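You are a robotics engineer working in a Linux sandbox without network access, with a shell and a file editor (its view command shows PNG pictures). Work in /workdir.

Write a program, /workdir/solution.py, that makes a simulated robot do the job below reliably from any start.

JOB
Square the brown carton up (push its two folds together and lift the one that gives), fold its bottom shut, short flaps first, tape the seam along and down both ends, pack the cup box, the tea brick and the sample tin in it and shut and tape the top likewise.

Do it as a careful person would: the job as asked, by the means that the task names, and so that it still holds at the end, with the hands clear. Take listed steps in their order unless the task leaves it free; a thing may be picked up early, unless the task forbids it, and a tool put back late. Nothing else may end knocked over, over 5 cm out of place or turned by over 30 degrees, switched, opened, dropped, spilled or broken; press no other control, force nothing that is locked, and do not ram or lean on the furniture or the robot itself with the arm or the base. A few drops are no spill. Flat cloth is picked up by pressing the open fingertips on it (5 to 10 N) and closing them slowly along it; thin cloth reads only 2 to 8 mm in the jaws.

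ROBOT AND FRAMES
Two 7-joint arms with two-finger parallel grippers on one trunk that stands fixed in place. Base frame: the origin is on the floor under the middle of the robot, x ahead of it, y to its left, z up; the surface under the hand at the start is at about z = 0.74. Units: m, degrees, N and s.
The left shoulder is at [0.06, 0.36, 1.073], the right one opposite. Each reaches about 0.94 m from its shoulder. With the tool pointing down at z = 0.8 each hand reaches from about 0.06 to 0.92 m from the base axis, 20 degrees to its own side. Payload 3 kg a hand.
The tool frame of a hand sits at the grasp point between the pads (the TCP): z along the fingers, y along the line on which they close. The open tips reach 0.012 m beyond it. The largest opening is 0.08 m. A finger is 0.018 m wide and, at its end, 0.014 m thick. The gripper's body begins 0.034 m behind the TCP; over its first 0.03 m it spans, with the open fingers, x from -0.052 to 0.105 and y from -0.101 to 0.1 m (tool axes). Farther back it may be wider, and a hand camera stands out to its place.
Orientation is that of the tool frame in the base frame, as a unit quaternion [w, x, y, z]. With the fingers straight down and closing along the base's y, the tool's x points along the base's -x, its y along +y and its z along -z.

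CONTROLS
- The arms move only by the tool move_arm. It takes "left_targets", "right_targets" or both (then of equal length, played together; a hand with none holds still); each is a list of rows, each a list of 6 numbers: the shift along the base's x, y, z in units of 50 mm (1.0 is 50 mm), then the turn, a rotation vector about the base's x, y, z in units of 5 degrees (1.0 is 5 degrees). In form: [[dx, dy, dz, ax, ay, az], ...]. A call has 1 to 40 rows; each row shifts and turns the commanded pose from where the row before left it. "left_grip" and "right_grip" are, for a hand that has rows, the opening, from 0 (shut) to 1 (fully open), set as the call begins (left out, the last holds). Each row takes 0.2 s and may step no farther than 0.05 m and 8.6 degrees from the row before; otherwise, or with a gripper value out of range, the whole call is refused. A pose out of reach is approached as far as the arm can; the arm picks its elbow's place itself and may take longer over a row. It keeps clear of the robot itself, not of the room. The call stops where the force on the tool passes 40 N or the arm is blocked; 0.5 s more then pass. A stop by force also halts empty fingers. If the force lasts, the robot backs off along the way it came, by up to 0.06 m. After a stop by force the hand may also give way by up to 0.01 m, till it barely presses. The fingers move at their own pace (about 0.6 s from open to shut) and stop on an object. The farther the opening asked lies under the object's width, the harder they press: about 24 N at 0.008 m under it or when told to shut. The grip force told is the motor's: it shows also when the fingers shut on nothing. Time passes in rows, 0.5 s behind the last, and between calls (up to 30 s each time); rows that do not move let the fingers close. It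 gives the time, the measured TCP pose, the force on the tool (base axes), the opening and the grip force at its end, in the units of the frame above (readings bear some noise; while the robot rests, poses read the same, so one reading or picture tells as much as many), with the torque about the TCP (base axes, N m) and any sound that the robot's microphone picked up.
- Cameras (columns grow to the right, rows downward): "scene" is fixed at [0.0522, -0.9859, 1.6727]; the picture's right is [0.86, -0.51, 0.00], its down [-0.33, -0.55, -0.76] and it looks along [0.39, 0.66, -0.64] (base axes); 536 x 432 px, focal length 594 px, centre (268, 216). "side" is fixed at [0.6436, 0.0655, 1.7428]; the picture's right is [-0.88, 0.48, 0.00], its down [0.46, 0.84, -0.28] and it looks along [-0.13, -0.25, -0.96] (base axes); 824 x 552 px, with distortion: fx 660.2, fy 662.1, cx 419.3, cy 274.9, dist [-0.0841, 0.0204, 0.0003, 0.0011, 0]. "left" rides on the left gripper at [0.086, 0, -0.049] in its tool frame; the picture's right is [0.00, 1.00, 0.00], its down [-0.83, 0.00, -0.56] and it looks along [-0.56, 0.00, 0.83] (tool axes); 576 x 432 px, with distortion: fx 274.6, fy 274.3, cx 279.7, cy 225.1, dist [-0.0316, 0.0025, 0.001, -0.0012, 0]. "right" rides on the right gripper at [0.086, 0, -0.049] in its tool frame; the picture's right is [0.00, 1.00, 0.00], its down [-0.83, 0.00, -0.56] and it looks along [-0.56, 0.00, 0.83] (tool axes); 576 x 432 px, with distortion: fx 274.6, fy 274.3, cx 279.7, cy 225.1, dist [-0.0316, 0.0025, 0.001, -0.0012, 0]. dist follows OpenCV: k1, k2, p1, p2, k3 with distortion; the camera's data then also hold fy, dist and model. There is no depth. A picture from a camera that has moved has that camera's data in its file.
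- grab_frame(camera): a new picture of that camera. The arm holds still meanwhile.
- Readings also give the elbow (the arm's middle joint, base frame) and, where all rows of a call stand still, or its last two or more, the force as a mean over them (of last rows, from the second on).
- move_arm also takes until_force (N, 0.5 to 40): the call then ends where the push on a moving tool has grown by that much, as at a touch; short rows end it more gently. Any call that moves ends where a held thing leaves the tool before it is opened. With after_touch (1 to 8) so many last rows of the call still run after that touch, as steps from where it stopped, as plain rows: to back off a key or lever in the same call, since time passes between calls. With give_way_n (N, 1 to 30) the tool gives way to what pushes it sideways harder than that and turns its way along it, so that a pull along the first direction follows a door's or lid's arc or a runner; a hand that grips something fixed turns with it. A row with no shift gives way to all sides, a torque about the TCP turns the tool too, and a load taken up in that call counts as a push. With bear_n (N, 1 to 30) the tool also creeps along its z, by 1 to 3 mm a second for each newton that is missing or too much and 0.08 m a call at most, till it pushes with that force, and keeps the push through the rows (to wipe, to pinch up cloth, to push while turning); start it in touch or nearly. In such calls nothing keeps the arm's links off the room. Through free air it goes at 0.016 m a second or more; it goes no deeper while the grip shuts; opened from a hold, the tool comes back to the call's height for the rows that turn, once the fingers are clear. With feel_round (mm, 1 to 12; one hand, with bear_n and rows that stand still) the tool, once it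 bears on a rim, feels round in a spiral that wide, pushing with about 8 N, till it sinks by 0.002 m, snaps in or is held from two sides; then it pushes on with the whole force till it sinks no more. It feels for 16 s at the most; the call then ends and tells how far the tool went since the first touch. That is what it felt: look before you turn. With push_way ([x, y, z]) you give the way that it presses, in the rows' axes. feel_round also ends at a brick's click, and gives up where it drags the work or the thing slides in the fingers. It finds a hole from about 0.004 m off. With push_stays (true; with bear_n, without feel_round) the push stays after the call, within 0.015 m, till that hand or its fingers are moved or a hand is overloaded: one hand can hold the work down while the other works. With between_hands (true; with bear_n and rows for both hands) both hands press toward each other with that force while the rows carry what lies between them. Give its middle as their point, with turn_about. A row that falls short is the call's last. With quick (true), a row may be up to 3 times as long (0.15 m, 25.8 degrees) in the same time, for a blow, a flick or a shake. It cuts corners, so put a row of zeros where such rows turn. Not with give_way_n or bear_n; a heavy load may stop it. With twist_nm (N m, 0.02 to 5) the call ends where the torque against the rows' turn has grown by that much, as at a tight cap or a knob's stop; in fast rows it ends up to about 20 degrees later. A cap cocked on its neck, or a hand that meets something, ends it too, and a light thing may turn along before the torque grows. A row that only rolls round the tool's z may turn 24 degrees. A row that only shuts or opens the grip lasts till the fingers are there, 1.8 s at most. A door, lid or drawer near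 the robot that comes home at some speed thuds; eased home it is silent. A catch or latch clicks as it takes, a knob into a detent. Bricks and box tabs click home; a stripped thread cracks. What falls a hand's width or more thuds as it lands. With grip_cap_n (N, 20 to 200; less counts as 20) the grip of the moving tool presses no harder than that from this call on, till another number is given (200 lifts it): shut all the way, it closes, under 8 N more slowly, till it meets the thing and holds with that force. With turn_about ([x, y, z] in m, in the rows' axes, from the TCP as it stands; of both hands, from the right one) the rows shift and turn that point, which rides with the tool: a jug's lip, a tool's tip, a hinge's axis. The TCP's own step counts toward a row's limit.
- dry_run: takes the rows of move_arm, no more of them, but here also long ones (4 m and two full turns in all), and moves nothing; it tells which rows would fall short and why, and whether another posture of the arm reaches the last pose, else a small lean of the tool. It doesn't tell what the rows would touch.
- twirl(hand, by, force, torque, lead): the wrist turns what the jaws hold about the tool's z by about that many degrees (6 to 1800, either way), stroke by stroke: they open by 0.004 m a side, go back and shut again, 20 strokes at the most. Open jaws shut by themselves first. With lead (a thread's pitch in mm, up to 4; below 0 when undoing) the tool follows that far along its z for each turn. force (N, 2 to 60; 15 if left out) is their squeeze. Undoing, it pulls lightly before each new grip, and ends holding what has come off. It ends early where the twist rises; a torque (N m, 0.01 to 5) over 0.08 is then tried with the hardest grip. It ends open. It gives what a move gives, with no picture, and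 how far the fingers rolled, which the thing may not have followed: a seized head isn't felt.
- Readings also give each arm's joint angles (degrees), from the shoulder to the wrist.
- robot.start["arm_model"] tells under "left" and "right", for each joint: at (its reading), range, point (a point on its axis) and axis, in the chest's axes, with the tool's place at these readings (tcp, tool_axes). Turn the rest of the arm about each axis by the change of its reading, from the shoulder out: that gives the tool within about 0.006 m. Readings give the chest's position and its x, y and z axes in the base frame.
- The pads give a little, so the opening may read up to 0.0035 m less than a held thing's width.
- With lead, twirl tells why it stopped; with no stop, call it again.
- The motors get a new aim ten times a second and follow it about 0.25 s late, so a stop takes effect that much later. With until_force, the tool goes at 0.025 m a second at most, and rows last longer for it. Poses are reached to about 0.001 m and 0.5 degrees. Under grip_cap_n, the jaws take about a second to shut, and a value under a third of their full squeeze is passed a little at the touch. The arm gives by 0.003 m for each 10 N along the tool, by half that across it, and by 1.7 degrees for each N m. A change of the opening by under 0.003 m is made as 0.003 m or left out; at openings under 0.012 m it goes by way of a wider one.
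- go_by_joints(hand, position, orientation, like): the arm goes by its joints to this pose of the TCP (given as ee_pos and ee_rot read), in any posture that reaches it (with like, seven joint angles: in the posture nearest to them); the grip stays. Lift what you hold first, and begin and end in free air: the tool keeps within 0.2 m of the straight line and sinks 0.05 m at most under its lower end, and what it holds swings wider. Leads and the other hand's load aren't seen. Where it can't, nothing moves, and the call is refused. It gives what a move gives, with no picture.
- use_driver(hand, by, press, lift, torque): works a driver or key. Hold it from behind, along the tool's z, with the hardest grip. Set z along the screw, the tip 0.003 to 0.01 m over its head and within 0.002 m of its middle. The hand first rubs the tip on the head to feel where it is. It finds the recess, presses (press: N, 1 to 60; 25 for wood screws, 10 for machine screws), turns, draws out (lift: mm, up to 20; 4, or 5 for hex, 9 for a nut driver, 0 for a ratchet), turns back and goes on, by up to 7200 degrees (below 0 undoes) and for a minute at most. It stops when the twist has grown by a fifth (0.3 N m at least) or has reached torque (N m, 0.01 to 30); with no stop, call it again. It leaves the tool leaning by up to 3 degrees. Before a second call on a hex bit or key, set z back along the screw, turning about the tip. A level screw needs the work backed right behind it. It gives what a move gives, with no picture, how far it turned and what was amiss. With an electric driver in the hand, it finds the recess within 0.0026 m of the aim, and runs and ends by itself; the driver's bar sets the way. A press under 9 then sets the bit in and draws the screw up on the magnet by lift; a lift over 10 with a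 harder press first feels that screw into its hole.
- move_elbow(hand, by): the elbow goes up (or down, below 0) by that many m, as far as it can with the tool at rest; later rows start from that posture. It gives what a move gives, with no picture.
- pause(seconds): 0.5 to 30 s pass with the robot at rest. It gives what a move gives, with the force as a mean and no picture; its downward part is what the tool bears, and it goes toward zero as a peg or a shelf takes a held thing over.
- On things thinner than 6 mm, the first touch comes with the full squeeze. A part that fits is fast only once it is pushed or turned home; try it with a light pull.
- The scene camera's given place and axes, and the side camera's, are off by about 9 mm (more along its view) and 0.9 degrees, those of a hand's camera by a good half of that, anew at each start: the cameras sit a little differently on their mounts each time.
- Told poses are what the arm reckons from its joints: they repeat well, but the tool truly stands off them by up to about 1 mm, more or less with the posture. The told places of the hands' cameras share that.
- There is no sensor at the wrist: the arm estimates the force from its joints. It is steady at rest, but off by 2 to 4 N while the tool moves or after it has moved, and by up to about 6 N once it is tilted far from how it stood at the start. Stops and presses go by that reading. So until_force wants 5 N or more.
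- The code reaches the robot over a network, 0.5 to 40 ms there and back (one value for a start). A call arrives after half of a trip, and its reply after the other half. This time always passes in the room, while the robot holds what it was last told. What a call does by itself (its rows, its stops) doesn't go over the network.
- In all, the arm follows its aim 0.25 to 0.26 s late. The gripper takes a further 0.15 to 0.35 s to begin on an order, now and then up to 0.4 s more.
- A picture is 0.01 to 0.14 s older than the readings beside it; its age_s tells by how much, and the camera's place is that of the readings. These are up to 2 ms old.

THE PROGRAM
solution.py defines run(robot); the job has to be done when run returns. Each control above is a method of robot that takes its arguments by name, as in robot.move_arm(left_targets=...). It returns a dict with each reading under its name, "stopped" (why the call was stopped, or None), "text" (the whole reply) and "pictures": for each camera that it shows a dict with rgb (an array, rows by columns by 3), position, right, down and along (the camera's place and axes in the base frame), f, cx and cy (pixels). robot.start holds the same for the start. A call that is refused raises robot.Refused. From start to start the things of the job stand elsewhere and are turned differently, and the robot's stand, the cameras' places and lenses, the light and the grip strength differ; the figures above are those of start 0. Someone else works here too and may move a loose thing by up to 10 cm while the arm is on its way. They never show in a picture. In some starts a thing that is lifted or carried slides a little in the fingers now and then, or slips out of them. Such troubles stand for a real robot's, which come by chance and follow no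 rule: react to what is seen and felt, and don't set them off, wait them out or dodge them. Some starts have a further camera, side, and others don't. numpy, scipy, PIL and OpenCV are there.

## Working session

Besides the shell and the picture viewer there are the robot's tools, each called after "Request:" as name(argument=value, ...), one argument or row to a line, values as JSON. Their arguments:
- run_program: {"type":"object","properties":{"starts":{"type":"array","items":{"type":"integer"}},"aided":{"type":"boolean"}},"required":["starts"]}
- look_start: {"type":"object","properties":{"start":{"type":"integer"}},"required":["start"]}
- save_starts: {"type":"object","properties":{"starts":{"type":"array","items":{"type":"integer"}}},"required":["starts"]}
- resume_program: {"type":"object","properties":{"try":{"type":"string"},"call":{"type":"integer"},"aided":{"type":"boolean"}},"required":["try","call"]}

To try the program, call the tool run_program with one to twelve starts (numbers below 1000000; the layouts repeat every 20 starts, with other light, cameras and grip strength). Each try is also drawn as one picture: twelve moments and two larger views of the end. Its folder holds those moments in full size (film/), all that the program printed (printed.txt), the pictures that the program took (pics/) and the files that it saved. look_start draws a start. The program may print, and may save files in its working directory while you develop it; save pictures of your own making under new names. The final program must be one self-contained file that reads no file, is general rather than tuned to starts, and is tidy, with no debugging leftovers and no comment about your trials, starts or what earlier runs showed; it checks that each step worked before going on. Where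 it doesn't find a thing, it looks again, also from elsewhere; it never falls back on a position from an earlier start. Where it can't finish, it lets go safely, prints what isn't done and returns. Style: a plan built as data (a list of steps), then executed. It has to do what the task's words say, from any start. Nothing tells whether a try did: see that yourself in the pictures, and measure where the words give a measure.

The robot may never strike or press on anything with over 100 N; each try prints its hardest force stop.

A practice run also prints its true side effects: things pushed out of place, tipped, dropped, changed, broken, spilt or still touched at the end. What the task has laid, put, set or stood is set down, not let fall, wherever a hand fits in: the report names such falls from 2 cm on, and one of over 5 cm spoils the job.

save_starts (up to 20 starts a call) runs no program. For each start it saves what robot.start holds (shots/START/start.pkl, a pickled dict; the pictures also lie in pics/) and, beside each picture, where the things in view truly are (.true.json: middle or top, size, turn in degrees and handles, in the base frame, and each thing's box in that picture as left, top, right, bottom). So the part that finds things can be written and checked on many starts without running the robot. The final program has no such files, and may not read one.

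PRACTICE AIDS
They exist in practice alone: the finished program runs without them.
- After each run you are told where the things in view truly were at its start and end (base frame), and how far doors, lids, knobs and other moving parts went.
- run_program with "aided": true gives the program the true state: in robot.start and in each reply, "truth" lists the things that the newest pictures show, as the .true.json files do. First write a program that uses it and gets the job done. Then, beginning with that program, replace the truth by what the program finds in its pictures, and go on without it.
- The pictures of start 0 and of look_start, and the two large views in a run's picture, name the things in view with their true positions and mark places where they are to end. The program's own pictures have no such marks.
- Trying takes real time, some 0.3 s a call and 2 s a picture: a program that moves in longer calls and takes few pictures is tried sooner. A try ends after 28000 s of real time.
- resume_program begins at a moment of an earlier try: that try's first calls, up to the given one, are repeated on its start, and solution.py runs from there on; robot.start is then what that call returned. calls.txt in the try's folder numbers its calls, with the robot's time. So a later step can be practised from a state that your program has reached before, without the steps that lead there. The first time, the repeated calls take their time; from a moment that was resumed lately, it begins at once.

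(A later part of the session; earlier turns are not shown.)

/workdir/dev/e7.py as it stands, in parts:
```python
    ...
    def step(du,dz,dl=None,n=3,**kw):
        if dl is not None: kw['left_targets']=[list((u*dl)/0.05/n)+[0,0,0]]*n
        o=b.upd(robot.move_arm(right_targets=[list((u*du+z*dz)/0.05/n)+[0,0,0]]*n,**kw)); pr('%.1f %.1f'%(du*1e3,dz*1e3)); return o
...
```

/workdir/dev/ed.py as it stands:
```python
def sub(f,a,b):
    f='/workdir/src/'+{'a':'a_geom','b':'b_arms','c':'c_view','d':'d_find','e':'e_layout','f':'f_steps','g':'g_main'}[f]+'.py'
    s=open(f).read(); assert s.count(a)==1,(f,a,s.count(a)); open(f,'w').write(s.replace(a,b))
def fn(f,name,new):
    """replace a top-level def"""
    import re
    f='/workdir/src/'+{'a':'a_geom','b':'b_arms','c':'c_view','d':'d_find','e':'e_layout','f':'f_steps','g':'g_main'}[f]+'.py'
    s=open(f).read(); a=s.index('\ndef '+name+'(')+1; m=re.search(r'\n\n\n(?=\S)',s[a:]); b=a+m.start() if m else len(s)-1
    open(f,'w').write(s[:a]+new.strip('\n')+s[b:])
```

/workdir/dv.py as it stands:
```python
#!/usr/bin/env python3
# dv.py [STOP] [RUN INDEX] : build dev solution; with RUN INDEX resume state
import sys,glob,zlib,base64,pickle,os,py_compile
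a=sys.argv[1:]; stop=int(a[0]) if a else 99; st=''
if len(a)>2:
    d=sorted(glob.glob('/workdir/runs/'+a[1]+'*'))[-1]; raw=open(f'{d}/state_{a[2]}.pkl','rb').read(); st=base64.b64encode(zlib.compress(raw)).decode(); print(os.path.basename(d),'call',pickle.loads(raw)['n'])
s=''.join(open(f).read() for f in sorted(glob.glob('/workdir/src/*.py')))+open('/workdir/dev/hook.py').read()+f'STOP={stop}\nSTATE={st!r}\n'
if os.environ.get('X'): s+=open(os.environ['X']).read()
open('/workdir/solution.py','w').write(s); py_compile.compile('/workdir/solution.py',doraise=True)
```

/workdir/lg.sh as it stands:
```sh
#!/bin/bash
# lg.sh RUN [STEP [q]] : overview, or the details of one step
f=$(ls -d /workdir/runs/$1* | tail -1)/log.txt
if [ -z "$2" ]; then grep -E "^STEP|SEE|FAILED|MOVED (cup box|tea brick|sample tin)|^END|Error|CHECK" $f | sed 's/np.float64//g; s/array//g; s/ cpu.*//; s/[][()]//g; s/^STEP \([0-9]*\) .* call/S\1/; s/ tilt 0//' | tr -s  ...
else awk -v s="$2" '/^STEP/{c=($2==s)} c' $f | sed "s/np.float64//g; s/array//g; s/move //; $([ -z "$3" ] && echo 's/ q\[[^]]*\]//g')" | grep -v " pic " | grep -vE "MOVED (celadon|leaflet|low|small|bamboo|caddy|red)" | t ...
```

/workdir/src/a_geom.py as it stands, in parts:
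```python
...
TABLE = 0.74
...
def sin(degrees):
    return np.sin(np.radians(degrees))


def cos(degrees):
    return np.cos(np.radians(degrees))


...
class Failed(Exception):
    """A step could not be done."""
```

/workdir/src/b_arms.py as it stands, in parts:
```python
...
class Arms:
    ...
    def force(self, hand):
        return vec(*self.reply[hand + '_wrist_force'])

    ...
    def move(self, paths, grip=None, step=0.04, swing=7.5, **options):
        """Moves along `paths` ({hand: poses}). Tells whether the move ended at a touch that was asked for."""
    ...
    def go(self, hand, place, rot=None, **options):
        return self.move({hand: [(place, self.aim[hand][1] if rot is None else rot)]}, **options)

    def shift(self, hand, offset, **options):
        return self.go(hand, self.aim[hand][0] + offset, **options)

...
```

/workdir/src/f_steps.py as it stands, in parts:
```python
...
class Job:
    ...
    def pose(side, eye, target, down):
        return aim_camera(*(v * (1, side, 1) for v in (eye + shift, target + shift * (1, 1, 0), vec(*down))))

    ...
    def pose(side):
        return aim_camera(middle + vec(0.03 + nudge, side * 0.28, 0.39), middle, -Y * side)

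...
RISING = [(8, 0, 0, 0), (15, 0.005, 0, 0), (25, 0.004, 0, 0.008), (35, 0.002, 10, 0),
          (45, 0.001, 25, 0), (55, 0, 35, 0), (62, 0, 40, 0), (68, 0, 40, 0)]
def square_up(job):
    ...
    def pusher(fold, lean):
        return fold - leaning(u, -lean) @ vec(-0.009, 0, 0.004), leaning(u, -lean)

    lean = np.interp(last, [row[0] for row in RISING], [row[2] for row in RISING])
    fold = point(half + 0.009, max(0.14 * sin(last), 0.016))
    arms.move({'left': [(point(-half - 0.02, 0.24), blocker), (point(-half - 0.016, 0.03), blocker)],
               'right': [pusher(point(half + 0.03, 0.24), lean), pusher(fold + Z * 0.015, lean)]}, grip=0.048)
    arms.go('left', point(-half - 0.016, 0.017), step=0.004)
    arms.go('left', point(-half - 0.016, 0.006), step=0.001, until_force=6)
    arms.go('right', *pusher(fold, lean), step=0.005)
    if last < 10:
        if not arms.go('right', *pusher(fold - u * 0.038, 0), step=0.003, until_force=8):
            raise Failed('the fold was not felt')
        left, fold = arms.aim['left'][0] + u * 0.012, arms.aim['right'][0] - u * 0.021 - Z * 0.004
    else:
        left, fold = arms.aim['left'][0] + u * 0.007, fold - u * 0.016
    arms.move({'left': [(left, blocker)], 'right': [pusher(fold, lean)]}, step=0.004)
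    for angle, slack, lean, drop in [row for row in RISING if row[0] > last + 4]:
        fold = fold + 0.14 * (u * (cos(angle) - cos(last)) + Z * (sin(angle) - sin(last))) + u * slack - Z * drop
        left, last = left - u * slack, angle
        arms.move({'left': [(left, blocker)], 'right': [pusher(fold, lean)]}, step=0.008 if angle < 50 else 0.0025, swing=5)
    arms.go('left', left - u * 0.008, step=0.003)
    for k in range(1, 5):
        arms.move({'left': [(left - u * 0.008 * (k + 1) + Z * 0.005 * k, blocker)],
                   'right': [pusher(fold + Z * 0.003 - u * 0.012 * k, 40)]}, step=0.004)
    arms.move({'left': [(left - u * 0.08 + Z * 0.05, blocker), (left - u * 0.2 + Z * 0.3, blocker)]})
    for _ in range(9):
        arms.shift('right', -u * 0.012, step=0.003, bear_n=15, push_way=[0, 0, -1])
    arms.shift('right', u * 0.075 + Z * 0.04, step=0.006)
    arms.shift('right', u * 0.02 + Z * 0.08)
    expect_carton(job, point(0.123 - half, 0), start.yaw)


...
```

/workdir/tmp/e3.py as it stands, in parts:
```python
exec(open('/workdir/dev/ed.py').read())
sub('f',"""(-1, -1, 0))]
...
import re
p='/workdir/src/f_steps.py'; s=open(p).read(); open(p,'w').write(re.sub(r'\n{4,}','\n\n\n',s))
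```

```bash
cd /workdir; ./lg.sh 063_start42 | cut -c1-600; ./lg.sh 063_start42 3 | cut -c1-150| head -75
```

```text
S0 0 t=0
S1 12 t=10 | SEE cup box q0.95 err -2.2 -0.8 -0.2 | SEE tea brick q0.94 err 0. -1.4 -0.2 | SEE sample tin q0.93 err -0.5 -2.1 -88.3
S2 51 t=74 | SEE carton 0.478 -0.250 -164.1 q0.97 err -0.7, -1.2, -0.1  | SEE carton 0.496 -0.164 -115.8 q0.98 err -0.6, -1.6, 0.2  | SEE carton 0.499 -0.124 -90.4 q0.98 err -1.3, -1.7, -0.4 rw=2
S3 71 t=108 | SEE carton 0.502 -0.011 -93.3 q0.79 11. err -0.6, -2.8, -0.3 rw=9 | FAILED check
S3 105 t=158 | MOVED cup box 0.614 0.197 0.762 0.616 0.204 0.762 174.0 0 | MOVED tea brick 0.428 0.222 0.753 0.43 0.233 0.753 -94.0 0 | MOVED cup box 0.616 0.204 0.762 0.617 0.215 0.762 174.0 0 | MOVED tea brick 0.43 0.233 0.753 0.43 0.244 0.753 -94.0 0 | MOVED cup box 0.617 0.215 0.762 0.618 0.227 0.762 174.0 0 | MOVED tea brick 0.43 0.244 0.753 0.431 0.256 0.753 -94.0 0 | SEE carton 0.504 0.029 -93.3 q0.77 10. err -0.3, -0.6, -0.3 rw=8 | FAILED check
S3 138 t=207 | FAILED stopped in row 2 right hand: the force on the tool passed its limit at 40 N the readings are from afte | SEE carton 0.505 0.043 -93.2 q0.82 32. err -0.2, 7.2, -0.2 rw=30 | FAILED check |END call 167 251.4 rw=30
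STEP 3 square the carton up call 71 t=108
 .72 111s l[0.499 0.063 0.77 ] F[ 1 -2 4] g48 r[ 0.497 -0.311 0.776] F[ 0 -1 -1] g48 rw=2 
 .73 112s l[0.5 0.063 0.757] F[1 0 1] g48 
 .74 114s l[0.5 0.063 0.754] F[ 0 -2 2] g48 row 4 (left hand): the force on the tool changed by as much 
 .75 115s r[ 0.497 -0.311 0.761] F[ 0 -1 0] g48 
 .76 117s r[ 0.497 -0.292 0.761] F[ 1 -2 -1] g48 row 9 (right hand): the force on the tool changed by as muc 
 .77 118s l[0.501 0.065 0.754] F[-3 27 7] g48 r[ 0.497 -0.292 0.76 ] F[ 0 -30 2] g48 
 .78 119s l[0.501 0.065 0.754] F[-3 28 7] g48 r[ 0.497 -0.29 0.776] F[ 1 -32 2] g48 rw=8 
 .79 120s l[0.501 0.065 0.754] F[-2 16 5] g48 r[ 0.497 -0.287 0.792] F[ 2 -20 1] g48 rw=15 
 .80 121s l[0.5 0.067 0.754] F[0 9 2] g48 r[ 0.497 -0.281 0.807] F[ 1 -14 1] g48 rw=21 
 .81 123s l[0.5 0.067 0.754] F[-1 6 3] g48 r[ 0.497 -0.268 0.83 ] F[ -1 -10 1] g48 rw=31 
 .82 124s l[0.5 0.067 0.753] F[-1 6 2] g48 r[ 0.497 -0.251 0.852] F[ 1 -8 4] g48 rw=41 
 .83 127s l[0.5 0.068 0.753] F[-1 6 2] g48 r[ 0.497 -0.232 0.868] F[ -2 -10 5] g48 rw=51 
 .84 129s l[0.5 0.068 0.753] F[-1 8 1] g48 r[ 0.497 -0.218 0.878] F[ -2 -13 6] g48 rw=57 
 .85 131s l[0.501 0.071 0.755] F[-3 16 6] g48 r[ 0.497 -0.208 0.883] F[ 0 -19 7] g48 rw=62 
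 .86 132s l[0.501 0.074 0.756] F[0 4 8] g48 rw=64 
 .87 133s l[0.501 0.082 0.759] F[1 3 4] g48 r[ 0.497 -0.192 0.89 ] F[ -1 -12 14] g48 rw=69 
 .88 134s l[0.5 0.089 0.764] F[0 0 1] g48 r[ 0.498 -0.178 0.894] F[ -2 -11 25] g48 rw=75 
 .89 135s l[0.5 0.097 0.77 ] F[ 2 -1 1] g48 r[ 0.498 -0.164 0.896] F[-1 -7 26] g48 rw=82 
 .90 136s l[0.5 0.106 0.774] F[0 2 1] g48 r[ 0.498 -0.153 0.892] F[-1 -7 16] g48 rw=87 
 .91 139s l[0.5 0.265 1.053] F[ 0 -1 1] g48 rw=47 
 .92 140s r[ 0.497 -0.14 0.866] F[ 1 -2 -1] g48 rw=39 
 .93 142s r[ 0.497 -0.129 0.848] F[-1 0 1] g48 rw=37 
 .94 143s r[ 0.497 -0.117 0.833] F[-1 -2 1] g48 rw=30 
 .95 144s r[ 0.497 -0.104 0.817] F[ 1 -4 1] g48 rw=22 
 .96 145s r[ 0.497 -0.092 0.8 ] F[ 0 -4 2] g48 rw=15 
 .97 147s r[ 0.497 -0.08 0.783] F[-1 -2 0] g48 rw=8 
 .98 148s r[ 0.497 -0.069 0.769] F[ 1 -3 2] g48 rw=2 
 .99 149s r[ 0.499 -0.058 0.766] F[ 3 -8 14] g48 
 .100 151s r[ 0.499 -0.046 0.766] F[-1 -8 14] g48 
 .101 154s r[ 0.497 -0.119 0.801] F[ 0 -1 -2] g48 rw=9 
 .102 155s r[ 0.497 -0.14 0.882] F[-2 0 -1] g48 
 .103 158s l[0.525 0.118 1.174] F[ 1 -2 1] g80 r[ 0.524 -0.268 1.169] F[ 1 1 -1] g80 
 locate card 0.5018 -0.0107 -93.3 q0.79 [11.]
 SEE carton 0.502 -0.011 -93.3 q0.79 [11.] err (([-0.6, -2.8]), (-0.3)) rw=9 cpu 1.5
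 FAILED check
STEP 3 square the carton up call 105 t=158
 .106 162s l[0.512 0.175 0.77 ] F[0 0 2] g48 r[ 0.491 -0.198 0.785] F[0 0 0] g48 
 .107 163s l[0.512 0.175 0.757] F[ 0 -1 2] g48 
 .108 165s l[0.513 0.175 0.753] F[-1 0 4] g48 row 7 (left hand): the force on the tool changed by as much 
 .109 166s r[ 0.491 -0.197 0.769] F[ 1 -1 -1] g48 
 .110 168s l[0.512 0.171 0.753] F[0 6 4] g48 r[ 0.491 -0.184 0.769] F[-1 -6 0] g48 
 .111 169s l[0.512 0.173 0.753] F[0 0 3] g48 r[ 0.492 -0.185 0.779] F[ 2 0 -2] g48 rw=11 
 .112 170s l[0.512 0.178 0.754] F[ 0 -1 3] g48 r[ 0.492 -0.18 0.794] F[ 3 0 -1] g48 rw=14 
 .113 171s l[0.512 0.179 0.753] F[ 0 -2 4] g48 r[ 0.493 -0.169 0.817] F[ 0 -1 -3] g48 
 .114 172s l[0.512 0.18 0.754] F[-2 -3 5] g48 r[ 0.493 -0.153 0.838] F[ 2 -3 -2] g48 
 .115 175s l[0.512 0.18 0.754] F[ 1 -2 3] g48 r[ 0.494 -0.133 0.855] F[ 0 -1 0] g48 
 .116 177s l[0.512 0.18 0.754] F[-1 -2 3] g48 r[ 0.495 -0.117 0.865] F[ 0 -1 -2] g48 
 .117 179s l[0.512 0.18 0.754] F[-1 -2 3] g48 r[ 0.495 -0.104 0.87 ] F[-1 -3 -2] g48 
 .118 180s l[0.513 0.188 0.754] F[-2 -2 0] g48 
 .119 181s l[0.513 0.197 0.758] F[ 1 -1 1] g48 r[ 0.496 -0.092 0.873] F[ 0 -2 1] g48 
 .120 182s l[0.514 0.204 0.764] F[-1 -1 3] g48 r[ 0.497 -0.081 0.873] F[-2 -4 0] g48 
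 .121 184s l[0.515 0.213 0.769] F[ 2 -2 2] g48 r[ 0.497 -0.068 0.873] F[ 0 -3 0] g48 
 .122 185s l[0.515 0.221 0.774] F[ 2 -3 2] g48 r[ 0.498 -0.056 0.873] F[ 0 -2 1] g48 
 .123 187s l[0.524 0.381 1.054] F[ 1 -2 2] g48 
 .124 188s r[ 0.499 -0.044 0.851] F[ 0 -1 0] g48 
 .125 190s r[ 0.5 -0.032 0.831] F[-1 -3 1] g48 
 .126 191s r[ 0.501 -0.021 0.813] F[ 1 -3 1] g48 
 .127 192s r[ 0.502 -0.008 0.797] F[ 1 -3 1] g48 
 .128 194s r[0.502 0.004 0.779] F[ 0 -2 -1] g48 rw=7 
 .129 195s r[0.504 0.015 0.767] F[-2 -8 16] g48 rw=2 
 MOVED cup box [0.614 0.197 0.762] [0.616 0.204 0.762] 174.0 0
 MOVED tea brick [0.428 0.222 0.753] [0.43 0.233 0.753] -94.0 0
 .130 196s r[0.505 0.027 0.767] F[ 1 -7 15] g48 
 MOVED cup box [0.616 0.204 0.762] [0.617 0.215 0.762] 174.0 0
 MOVED tea brick [0.43 0.233 0.753] [0.43 0.244 0.753] -94.0 0
 .131 198s r[0.506 0.038 0.767] F[-1 -8 13] g48 
 MOVED cup box [0.617 0.215 0.762] [0.618 0.227 0.762] 174.0 0
 MOVED tea brick [0.43 0.244 0.753] [0.431 0.256 0.753] -94.0 0
 .132 199s r[0.507 0.05 0.767] F[-1 -8 15] g48 
 .133 202s r[ 0.501 -0.023 0.8 ] F[ 0 -2 -1] g48 rw=8 
 .134 203s r[ 0.5 -0.043 0.881] F[ 0 -1 0] g48 
 .135 206s l[0.53 0.229 1.173] F[-1 0 3] g80 r[ 0.528 -0.156 1.168] F[ 1 0 -2] g80 
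 .136 207s go_b r[ 0.528 -0.156 1.168] F[ 0 -1 -2] g80 
 locate card 0.5040 0.0285 -93.3 q0.77 [10.]
```

View /workdir/runs/063_start42/film.png

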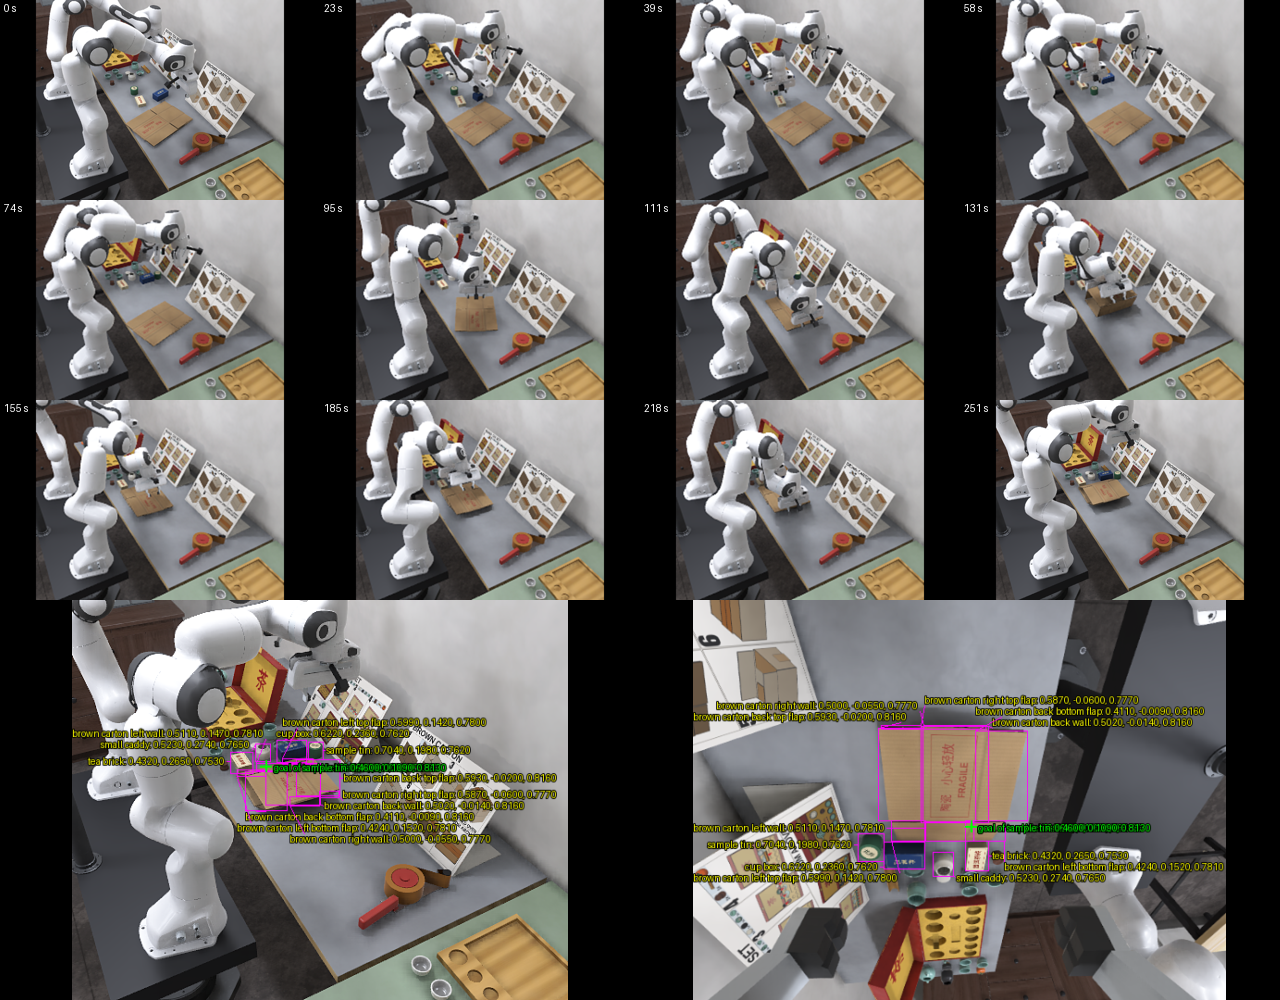

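```bash
cd /workdir && for s in 43 45 47 49 52 40; do echo == $s; ./lg.sh 063_start$s 3 | grep -E "^ \." | sed 's/ g48//g; s/ row.*as muc[h]*//; s/^ \.[0-9]* [0-9]*s//' | sed -n '6,7p;13,24p' | cut -c1-100; done; echo == 50; ./lg.sh 063_start50 3 | sed 's/ g48//g; s/^ \.[0-9]* [0-9]*s//' | cut -c1-130 | head -30
```

```text
== 43
 l[0.509 0.158 0.754] F[ 0 30 4] g47 r[ 0.495 -0.2 0.759] F[ -4 -31 2] 
 l[0.509 0.158 0.754] F[ 0 30 3] g47 r[ 0.495 -0.199 0.774] F[ -1 -26 1] rw=8 
 l[0.509 0.162 0.754] F[0 8 1] r[ 0.498 -0.126 0.877] F[ 0 -7 4] rw=58 
 l[0.509 0.164 0.756] F[-1 19 4] r[ 0.499 -0.115 0.883] F[ 0 -16 5] rw=63 
 l[0.51 0.167 0.757] F[0 6 7] 
 l[0.51 0.175 0.76 ] F[1 5 3] r[ 0.5 -0.1 0.889] F[-2 -8 12] rw=69 
 l[0.509 0.183 0.764] F[2 1 1] r[ 0.501 -0.086 0.893] F[-2 -8 20] rw=75 
 l[0.509 0.191 0.769] F[0 0 0] r[ 0.501 -0.072 0.895] F[-3 -4 25] rw=81 
 l[0.51 0.198 0.775] F[0 0 0] r[ 0.502 -0.059 0.897] F[-3 -3 27] rw=86 
 l[0.516 0.357 1.055] F[0 1 1] 
 r[ 0.502 -0.047 0.897] F[ 0 1 17] rw=91 
 r[ 0.502 -0.035 0.897] F[ 0 2 14] rw=96 
 r[ 0.503 -0.024 0.895] F[ 0 3 12] rw=101 
 r[ 0.503 -0.01 0.892] F[ 0 3 10] rw=107 
== 45
 l[0.482 0.172 0.753] F[-1 32 4] r[ 0.483 -0.185 0.759] F[ 1 -29 5] 
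 l[0.482 0.172 0.753] F[-1 33 3] r[ 0.484 -0.184 0.773] F[ 2 -30 2] rw=7 
 l[0.482 0.176 0.753] F[-1 12 1] r[ 0.484 -0.112 0.877] F[ -2 -11 7] rw=57 
 l[0.483 0.179 0.755] F[-2 22 4] r[ 0.484 -0.101 0.883] F[ 1 -18 8] rw=62 
 l[0.483 0.182 0.756] F[-1 8 7] rw=64 
 l[0.482 0.19 0.76 ] F[2 6 2] r[ 0.484 -0.085 0.89 ] F[ -1 -11 16] rw=69 
 l[0.482 0.197 0.763] F[1 6 1] r[ 0.484 -0.071 0.894] F[ -4 -10 26] rw=75 
 l[0.482 0.205 0.769] F[0 2 2] r[ 0.485 -0.057 0.896] F[-4 -5 32] rw=81 
 l[0.481 0.213 0.774] F[1 1 1] r[ 0.485 -0.043 0.898] F[-3 -3 32] rw=87 
 l[0.481 0.372 1.054] F[1 1 0] 
 r[ 0.484 -0.033 0.898] F[-2 -2 14] rw=91 
 r[ 0.484 -0.02 0.897] F[-2 0 14] rw=96 
 r[ 0.484 -0.007 0.896] F[-2 1 14] rw=102 
 r[0.484 0.004 0.893] F[-1 1 12] rw=107 
== 47
 l[0.517 0.065 0.753] F[-3 27 6] r[ 0.5 -0.292 0.76 ] F[ -1 -29 3] 
 l[0.517 0.065 0.753] F[-2 27 5] r[ 0.5 -0.29 0.775] F[ -3 -29 3] rw=7 
 l[0.517 0.069 0.754] F[-1 9 1] r[ 0.504 -0.218 0.878] F[ 0 -8 4] rw=58 
 l[0.517 0.072 0.754] F[-3 18 4] r[ 0.504 -0.208 0.883] F[ 1 -16 4] rw=62 
 l[0.517 0.075 0.756] F[-2 5 9] rw=64 
 l[0.517 0.083 0.759] F[0 2 2] r[ 0.505 -0.192 0.89 ] F[ 0 -10 14] rw=70 
 l[0.516 0.09 0.763] F[ 1 1 -1] r[ 0.506 -0.179 0.894] F[ -4 -10 28] rw=75 
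 l[0.516 0.097 0.769] F[-1 -2 0] r[ 0.507 -0.165 0.896] F[-6 -8 34] rw=81 
 l[0.517 0.105 0.774] F[-2 -2 0] r[ 0.507 -0.15 0.898] F[-7 -6 34] rw=87 
 l[0.524 0.264 1.053] F[-2 0 1] 
 r[ 0.508 -0.14 0.898] F[-2 -3 12] rw=91 
 r[ 0.508 -0.127 0.898] F[-2 0 15] rw=96 
 r[ 0.509 -0.115 0.896] F[-1 2 14] rw=102 
 r[ 0.509 -0.103 0.893] F[2 2 9] rw=107 
== 49
 l[0.506 0.063 0.753] F[-2 31 3] r[ 0.5 -0.295 0.76 ] F[ 1 -28 0] 
 l[0.507 0.063 0.753] F[-2 32 3] r[ 0.5 -0.294 0.774] F[ 2 -29 1] rw=7 
 l[0.506 0.066 0.753] F[-1 12 -1] r[ 0.5 -0.223 0.876] F[ 1 -10 6] rw=57 
 l[0.506 0.069 0.754] F[-3 20 1] r[ 0.5 -0.212 0.883] F[ 3 -16 7] rw=62 
 l[0.507 0.072 0.756] F[-2 6 3] 
 l[0.506 0.079 0.759] F[ 0 5 -1] r[ 0.501 -0.196 0.89 ] F[ 2 -10 15] rw=69 
 l[0.505 0.086 0.764] F[-1 2 -2] r[ 0.501 -0.183 0.893] F[ 0 -9 26] rw=75 
 l[0.505 0.095 0.768] F[ 0 2 -1] r[ 0.501 -0.169 0.896] F[-2 -7 34] rw=80 
 l[0.505 0.102 0.774] F[ 0 1 -2] r[ 0.502 -0.154 0.898] F[-5 -4 38] rw=86 
 l[0.508 0.262 1.054] F[ 0 2 -1] 
 r[ 0.502 -0.144 0.898] F[ 2 -2 13] rw=91 
 r[ 0.502 -0.131 0.898] F[ 2 1 13] rw=96 
 r[ 0.502 -0.119 0.896] F[ 4 1 12] rw=101 
 r[ 0.503 -0.106 0.893] F[ 4 2 10] rw=106 
== 52
 l[0.499 0.091 0.753] F[-4 26 6] r[ 0.504 -0.267 0.761] F[ 1 -28 4] 
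 l[0.499 0.091 0.753] F[-4 26 5] r[ 0.504 -0.266 0.776] F[ 2 -29 5] rw=8 
 l[0.499 0.094 0.754] F[-2 6 2] r[ 0.504 -0.193 0.878] F[ -2 -11 5] rw=58 
 l[0.499 0.097 0.755] F[-4 16 5] r[ 0.503 -0.183 0.884] F[ -1 -15 6] rw=62 
 l[0.499 0.1 0.756] F[-2 3 5] 
 l[0.499 0.108 0.758] F[-1 4 1] r[ 0.504 -0.167 0.89 ] F[ -1 -11 13] rw=69 
 l[0.498 0.115 0.763] F[-1 2 0] r[ 0.504 -0.154 0.894] F[ -6 -10 22] rw=74 
 l[0.499 0.123 0.769] F[-1 0 0] r[ 0.504 -0.14 0.896] F[-4 -8 27] rw=80 
 l[0.499 0.131 0.774] F[ 0 -1 -1] r[ 0.504 -0.126 0.897] F[-2 -7 28] rw=86 
 l[0.498 0.291 1.054] F[ 0 -2 1] 
 r[ 0.503 -0.115 0.898] F[ 0 -4 15] rw=91 
 r[ 0.503 -0.102 0.897] F[ 0 -1 13] rw=96 
 r[ 0.503 -0.09 0.896] F[-1 0 13] rw=101 
 r[ 0.503 -0.078 0.893] F[-2 1 10] rw=106 
== 40
 l[0.514 0.032 0.753] F[ 0 28 5] g47 r[ 0.489 -0.325 0.761] F[ -2 -32 0] 
 l[0.514 0.032 0.753] F[ 0 29 5] g47 r[ 0.489 -0.323 0.776] F[ -2 -32 1] rw=8 
 l[0.514 0.035 0.753] F[0 9 2] r[ 0.494 -0.252 0.878] F[ 1 -11 6] rw=57 
 l[0.514 0.038 0.754] F[-1 19 5] r[ 0.494 -0.241 0.884] F[ 1 -17 7] rw=63 
 l[0.514 0.041 0.756] F[1 4 7] 
 l[0.514 0.049 0.759] F[3 4 2] r[ 0.495 -0.225 0.89 ] F[ -3 -10 14] rw=69 
 l[0.514 0.056 0.763] F[0 2 0] r[ 0.496 -0.211 0.894] F[ -3 -10 28] rw=75 
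 l[0.515 0.064 0.769] F[ 0 0 -1] r[ 0.498 -0.198 0.896] F[-2 -7 28] rw=81 
 l[0.515 0.071 0.774] F[ 0 0 -1] r[ 0.499 -0.184 0.898] F[-2 -4 32] rw=87 
 l[0.526 0.231 1.054] F[ 1 -1 1] 
 r[ 0.5 -0.173 0.898] F[ 0 -2 14] rw=91 
 r[ 0.5 -0.16 0.898] F[ 2 -1 12] rw=96 
 r[ 0.501 -0.148 0.896] F[ 1 0 12] rw=102 
 r[ 0.502 -0.136 0.893] F[ 3 0 10] rw=107 
== 50
STEP 3 square the carton up call 72 t=106
 l[0.509 0.03 0.77 ] F[-1 0 -1] r[ 0.52 -0.344 0.774] F[0 1 0] 
 l[0.51 0.03 0.757] F[ 1 -1 0] 
 l[0.51 0.03 0.753] F[ 1 -1 1] row 7 (left hand): the force on the tool changed by as much 
 r[ 0.52 -0.343 0.759] F[-1 1 0] 
 r[ 0.519 -0.326 0.76 ] F[0 0 0] row 8 (right hand): the force on the tool changed by as muc 
 l[0.511 0.031 0.753] F[-2 28 7] r[ 0.519 -0.326 0.76 ] F[ 0 -28 2] 
 l[0.511 0.031 0.753] F[-2 28 6] r[ 0.519 -0.325 0.774] F[ 0 -29 1] rw=8 
 l[0.511 0.031 0.753] F[-2 16 5] r[ 0.518 -0.322 0.791] F[ 1 -17 1] rw=15 
 l[0.511 0.033 0.753] F[ 1 10 2] r[ 0.519 -0.316 0.807] F[ 0 -15 2] rw=21 
 l[0.51 0.034 0.753] F[1 7 2] r[ 0.517 -0.303 0.829] F[ 0 -8 1] rw=31 
 l[0.51 0.034 0.753] F[0 5 2] r[ 0.517 -0.286 0.85 ] F[ -1 -11 2] rw=41 
 l[0.511 0.034 0.753] F[0 6 2] r[ 0.517 -0.266 0.868] F[ 1 -11 7] rw=51 
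 l[0.511 0.035 0.753] F[0 8 2] r[ 0.517 -0.253 0.877] F[ 1 -13 8] rw=57 
 l[0.511 0.036 0.753] F[2 1 2] r[ 0.517 -0.253 0.878] F[ 1 -4 1] row 3 (left hand): the force on the tool passed its limit a 
 FAILED stopped in row 3 (left hand): the force on the tool passed its limit at 40 N (the readings are from after the stop); the c
 l[0.511 0.036 0.753] F[2 0 1] g60 
 l[0.511 0.035 1.001] F[ 1 -1 1] g60 rw=20 
 r[ 0.517 -0.252 0.877] F[ 1 -1 1] g60 
 r[ 0.516 -0.252 1. ] F[2 1 0] g60 
 l[0.542 0.037 1.173] F[ 0 -1 -1] g80 r[ 0.542 -0.347 1.173] F[-1 1 -1] g80 
 go_b r[ 0.542 -0.349 1.173] F[-1 1 0] g80 
 locate card 0.5169 -0.1629 -88.1 q0.80 [23.]
 SEE carton 0.517 -0.163 -88.1 q0.80 [23.] err (([-0.6, 5.1]), (-0.1)) rw=20 cpu 1.5
 FAILED check
STEP 3 square the carton up call 94 t=138
 l[0.511 0.017 0.77 ] F[1 0 0] r[ 0.522 -0.346 0.813] F[0 2 0] 
 l[0.511 0.016 0.757] F[2 0 2] 
 l[0.511 0.016 0.753] F[2 1 2] row 7 (left hand): the force on the tool changed by as much 
 r[ 0.522 -0.345 0.798] F[0 0 0] 
```

```bash
cd /workdir && cat > tmp/e4.py <<'EOF'
exec(open('/workdir/dev/ed.py').read())
s=open('/workdir/src/f_steps.py').read()
a=s.index("    if last < 10:\n"); b=s.index("    arms.shift('right', u * 0.075 + Z * 0.04")
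new='''    rising = [row for row in RISING if row[0] > last + 4]
    squeeze = sum(row[1] for row in rising)
    if last < 10:
        if not arms.go('right', *pusher(fold - u * 0.038, 0), step=0.003, until_force=8):
            raise Failed('the fold was not felt')
        left, fold = arms.aim['left'][0], arms.aim['right'][0] - u * 0.009 - Z * 0.004
    else:
        left, fold = arms.aim['left'][0] + u * 0.01, fold - u * 0.012
    left, fold = left + u * squeeze, fold - u * squeeze
    arms.move({'left': [(left, blocker)], 'right': [pusher(fold, lean)]}, step=0.004)
    for angle, slack, lean, drop in rising:
        fold = fold + 0.14 * (u * (cos(angle) - cos(last)) + Z * (sin(angle) - sin(last))) + u * slack - Z * drop
        left, last = left - u * slack, angle
        arms.move({'left': [(left, blocker)], 'right': [pusher(fold, lean)]}, step=0.008 if angle < 50 else 0.0025, swing=5)
    if (arms.force('right') - arms.force('left')) @ u < 7:
        raise Failed('the fold has slipped off the fingers')

    # From here on the far wall leans on the back of the left hand, which gives way step by step.
    arms.go('left', left - u * 0.008 + Z * 0.002, step=0.003)
    for k, rise in enumerate((0.003, 0.005, 0.007, 0.008), 1):
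        arms.move({'left': [(left - u * (0.008 + 0.0066 * k) + Z * 0.004, blocker)],
                   'right': [pusher(fold + Z * rise - u * 0.012 * k, 40)]}, step=0.004)

    # Pressed onto the table, the carton needs no left hand to be dragged past square.
    pressing = dict(bear_n=18, push_way=[0, 0, -1], push_stays=True)
    arms.move({'right': [arms.aim['right']] * 8}, **pressing)
    arms.move({'left': [(left - u * 0.08 + Z * 0.05, blocker), (left - u * 0.2 + Z * 0.3, blocker)]})
    for k in range(9):
        arms.shift('right', -u * 0.012, step=0.003, **pressing)
        if arms.pose('right')[0][2] < TABLE + 0.135 - 0.005 * k:
            raise Failed('the carton has sprung back')
'''
open('/workdir/src/f_steps.py','w').write(s[:a]+new+s[b:])
EOF
python3 tmp/e4.py; ./dv.py 4 063_start42 3
```

```text
063_start42 call 71
```

Request:
resume_program(
  try="063_start42",
  call=71,
  aided=true,
)

```text
start 42: the program ran to its end; ended at 160 s after 35 calls; force stops 0; side effects: none; picture: runs/064_start42/film.png
truly, at the start (base frame, m): brown carton middle [0.546, -0.23, 0.742], turned -164.0 degrees; cup box middle [0.606, -0.028, 0.762], turned -166.0 degrees; brown carton inside top [0.533, -0.182, 0.813], turned -164.0 degrees; tea brick middle [0.457, -0.019, 0.753], turned -98.0 degrees; sample tin middle [0.467, 0.099, 0.762], turned 72.0 degrees; brown carton left top flap middle [0.599, -0.306, 0.748], turned to 0.0 degrees (shut 90.0, open 0.0); brown carton front top flap middle [0.571, -0.317, 0.742], turned to 0.0 degrees (shut 90.0, open 0.0); leaflet middle [0.854, 0.23, 0.873], turned -90.0 degrees; brown carton back top flap middle [0.436, -0.355, 0.751], turned to 0.0 degrees (shut 90.0, open 0.0); brown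 carton left wall middle [0.575, -0.221, 0.748], turned to 2.0 degrees (shut 90.0, open 0.0); red tape gun middle [0.56, -0.545, 0.769], turned 11.0 degrees; celadon strainer middle [0.605, 0.295, 0.752], turned 90.0 degrees; small caddy middle [0.523, 0.265, 0.765], turned 90.0 degrees; brown carton back wall middle [0.411, -0.267, 0.751], turned to 178.0 degrees (shut 90.0, open 0.0); bamboo scoop middle [0.673, 0.34, 0.747], turned -90.0 degrees; leaflet middle [0.839, -0.339, 0.873], turned -88.0 degrees
truly, at the end (base frame, m): brown carton middle [0.498, -0.065, 0.742], turned -91.0 degrees; cup box middle [0.614, 0.196, 0.762], turned -180.0 degrees; brown carton inside top [0.448, -0.064, 0.813], turned -91.0 degrees; tea brick middle [0.427, 0.217, 0.753], turned -90.0 degrees; sample tin middle [0.704, 0.198, 0.762], turned 132.0 degrees; brown carton back wall middle [0.498, -0.074, 0.885], turned to 93.9 degrees (shut 90.0, open 0.0); brown carton back top flap middle [0.589, -0.075, 0.885], turned to 0.0 degrees (shut 90.0, open 0.0); brown carton back bottom flap middle [0.406, -0.073, 0.885], turned to 0.0 degrees (shut 90.0, open 0.0); brown carton right wall middle [0.496, -0.171, 0.813], turned to 86.1 degrees (shut 90.0, open 0.0); brown carton left wall middle [0.499, 0.033, 0.814], turned to 86.1 degrees (shut 90.0, open 0.0); brown carton right top flap middle [0.584, -0.172, 0.813], turned to 0.0 degrees (shut 90.0, open 0.0); brown carton left top flap middle [0.586, 0.031, 0.814], turned to 0.0 degrees (shut 90.0, open 0.0); brown carton left bottom flap middle [0.412, 0.034, 0.814], turned to 0.0 degrees (shut 90.0, open 0.0); brown carton right bottom flap middle [0.409, -0.17, 0.813], turned to -0.0 degrees (shut 90.0, open 0.0); small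 caddy middle [0.523, 0.265, 0.765], turned 90.0 degrees
truly, parts that move: brown carton left top flap turns from 90 (shut) to 0 (open) degrees: 0 at the start, 0 to 0 on the way, 0 at the end; brown carton front top flap turns from 90 (shut) to 0 (open) degrees: 0 at the start, 0 to 0.1 on the way, 0.1 at the end; brown carton back top flap turns from 90 (shut) to 0 (open) degrees: 0 at the start, 0 to 0 on the way, 0 at the end; brown carton left wall turns from 90 (shut) to 0 (open) degrees: 2 at the start, 2 to 135 on the way, 86.1 at the end; brown carton back wall turns from 90 (shut) to 0 (open) degrees: 178 at the start, 45 to 178 on the way, 93.9 at the end; brown carton back bottom flap turns from 90 (shut) to 0 (open) degrees: 0 at the start, 0 to 0 on the way, 0 at the end; brown carton front bottom flap turns from 90 (shut) to 0 (open) degrees: 0 at the start, 0 to 0.2 on the way, 0.2 at the end; brown carton left bottom flap turns from 90 (shut) to 0 (open) degrees: 0 at the start, 0 to 0 on the way, 0 at the end
All steps are done.
```

```bash
cd /workdir && ./lg.sh 064 3 | sed 's/ g48//g; s/^ \.[0-9]* [0-9]*s//' | cut -c1-110 | tail -n +12
```

```text
 l[0.5 0.067 0.753] F[0 4 2] r[ 0.497 -0.252 0.851] F[ 0 -10 3] rw=41 
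 l[0.5 0.067 0.754] F[0 5 2] r[ 0.497 -0.232 0.868] F[ 0 -9 6] rw=51 
 l[0.5 0.068 0.754] F[0 7 1] r[ 0.497 -0.219 0.877] F[ -2 -13 8] rw=57 
 l[0.5 0.071 0.755] F[-2 18 6] r[ 0.498 -0.208 0.883] F[ -2 -18 6] rw=62 
 l[0.501 0.074 0.756] F[1 6 4] rw=64 
 l[0.501 0.081 0.759] F[1 4 6] r[ 0.498 -0.193 0.89 ] F[ -1 -14 15] rw=69 
 l[0.501 0.087 0.76 ] F[0 6 9] r[ 0.498 -0.181 0.894] F[ -1 -12 17] rw=74 
 l[0.501 0.093 0.761] F[2 6 8] r[ 0.498 -0.167 0.896] F[ -1 -11 20] rw=80 
 l[0.501 0.1 0.76 ] F[2 5 7] r[ 0.499 -0.154 0.898] F[-3 -8 20] rw=85 
 r[ 0.499 -0.154 0.898] F[-2 -8 18] 
 l[0.501 0.263 1.054] F[ 0 -1 1] 
 r[ 0.499 -0.139 0.898] F[ 1 -3 17] rw=92 
 r[ 0.499 -0.127 0.897] F[ 3 -2 16] rw=97 
 r[ 0.499 -0.115 0.895] F[ 2 -2 13] rw=102 
 r[ 0.499 -0.102 0.892] F[ 2 1 12] rw=107 
 r[ 0.499 -0.09 0.887] F[ 2 -1 12] rw=113 
 r[ 0.499 -0.078 0.882] F[3 1 8] rw=118 
 r[ 0.498 -0.067 0.873] F[0 1 8] rw=126 
 r[ 0.497 -0.056 0.86 ] F[-2 -1 4] rw=133 
 r[ 0.499 -0.047 0.858] F[ 0 -9 18] rw=135 
 r[ 0.497 -0.12 0.892] F[-1 -2 -1] rw=108 
 r[ 0.497 -0.141 0.972] F[ 0 -1 -1] rw=86 
 l[0.525 0.116 1.172] F[1 0 1] g80 r[ 0.524 -0.268 1.167] F[ 1 -1 -1] g80 
 locate card 0.4973 -0.0715 -90.9 q0.94 [86.]
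 SEE carton 0.497 -0.072 -90.9 q0.94 [86.] err (([ 0.5, 63.4]), (0.1)) rw=86 cpu 1.9
END call 106 None rw=86
```

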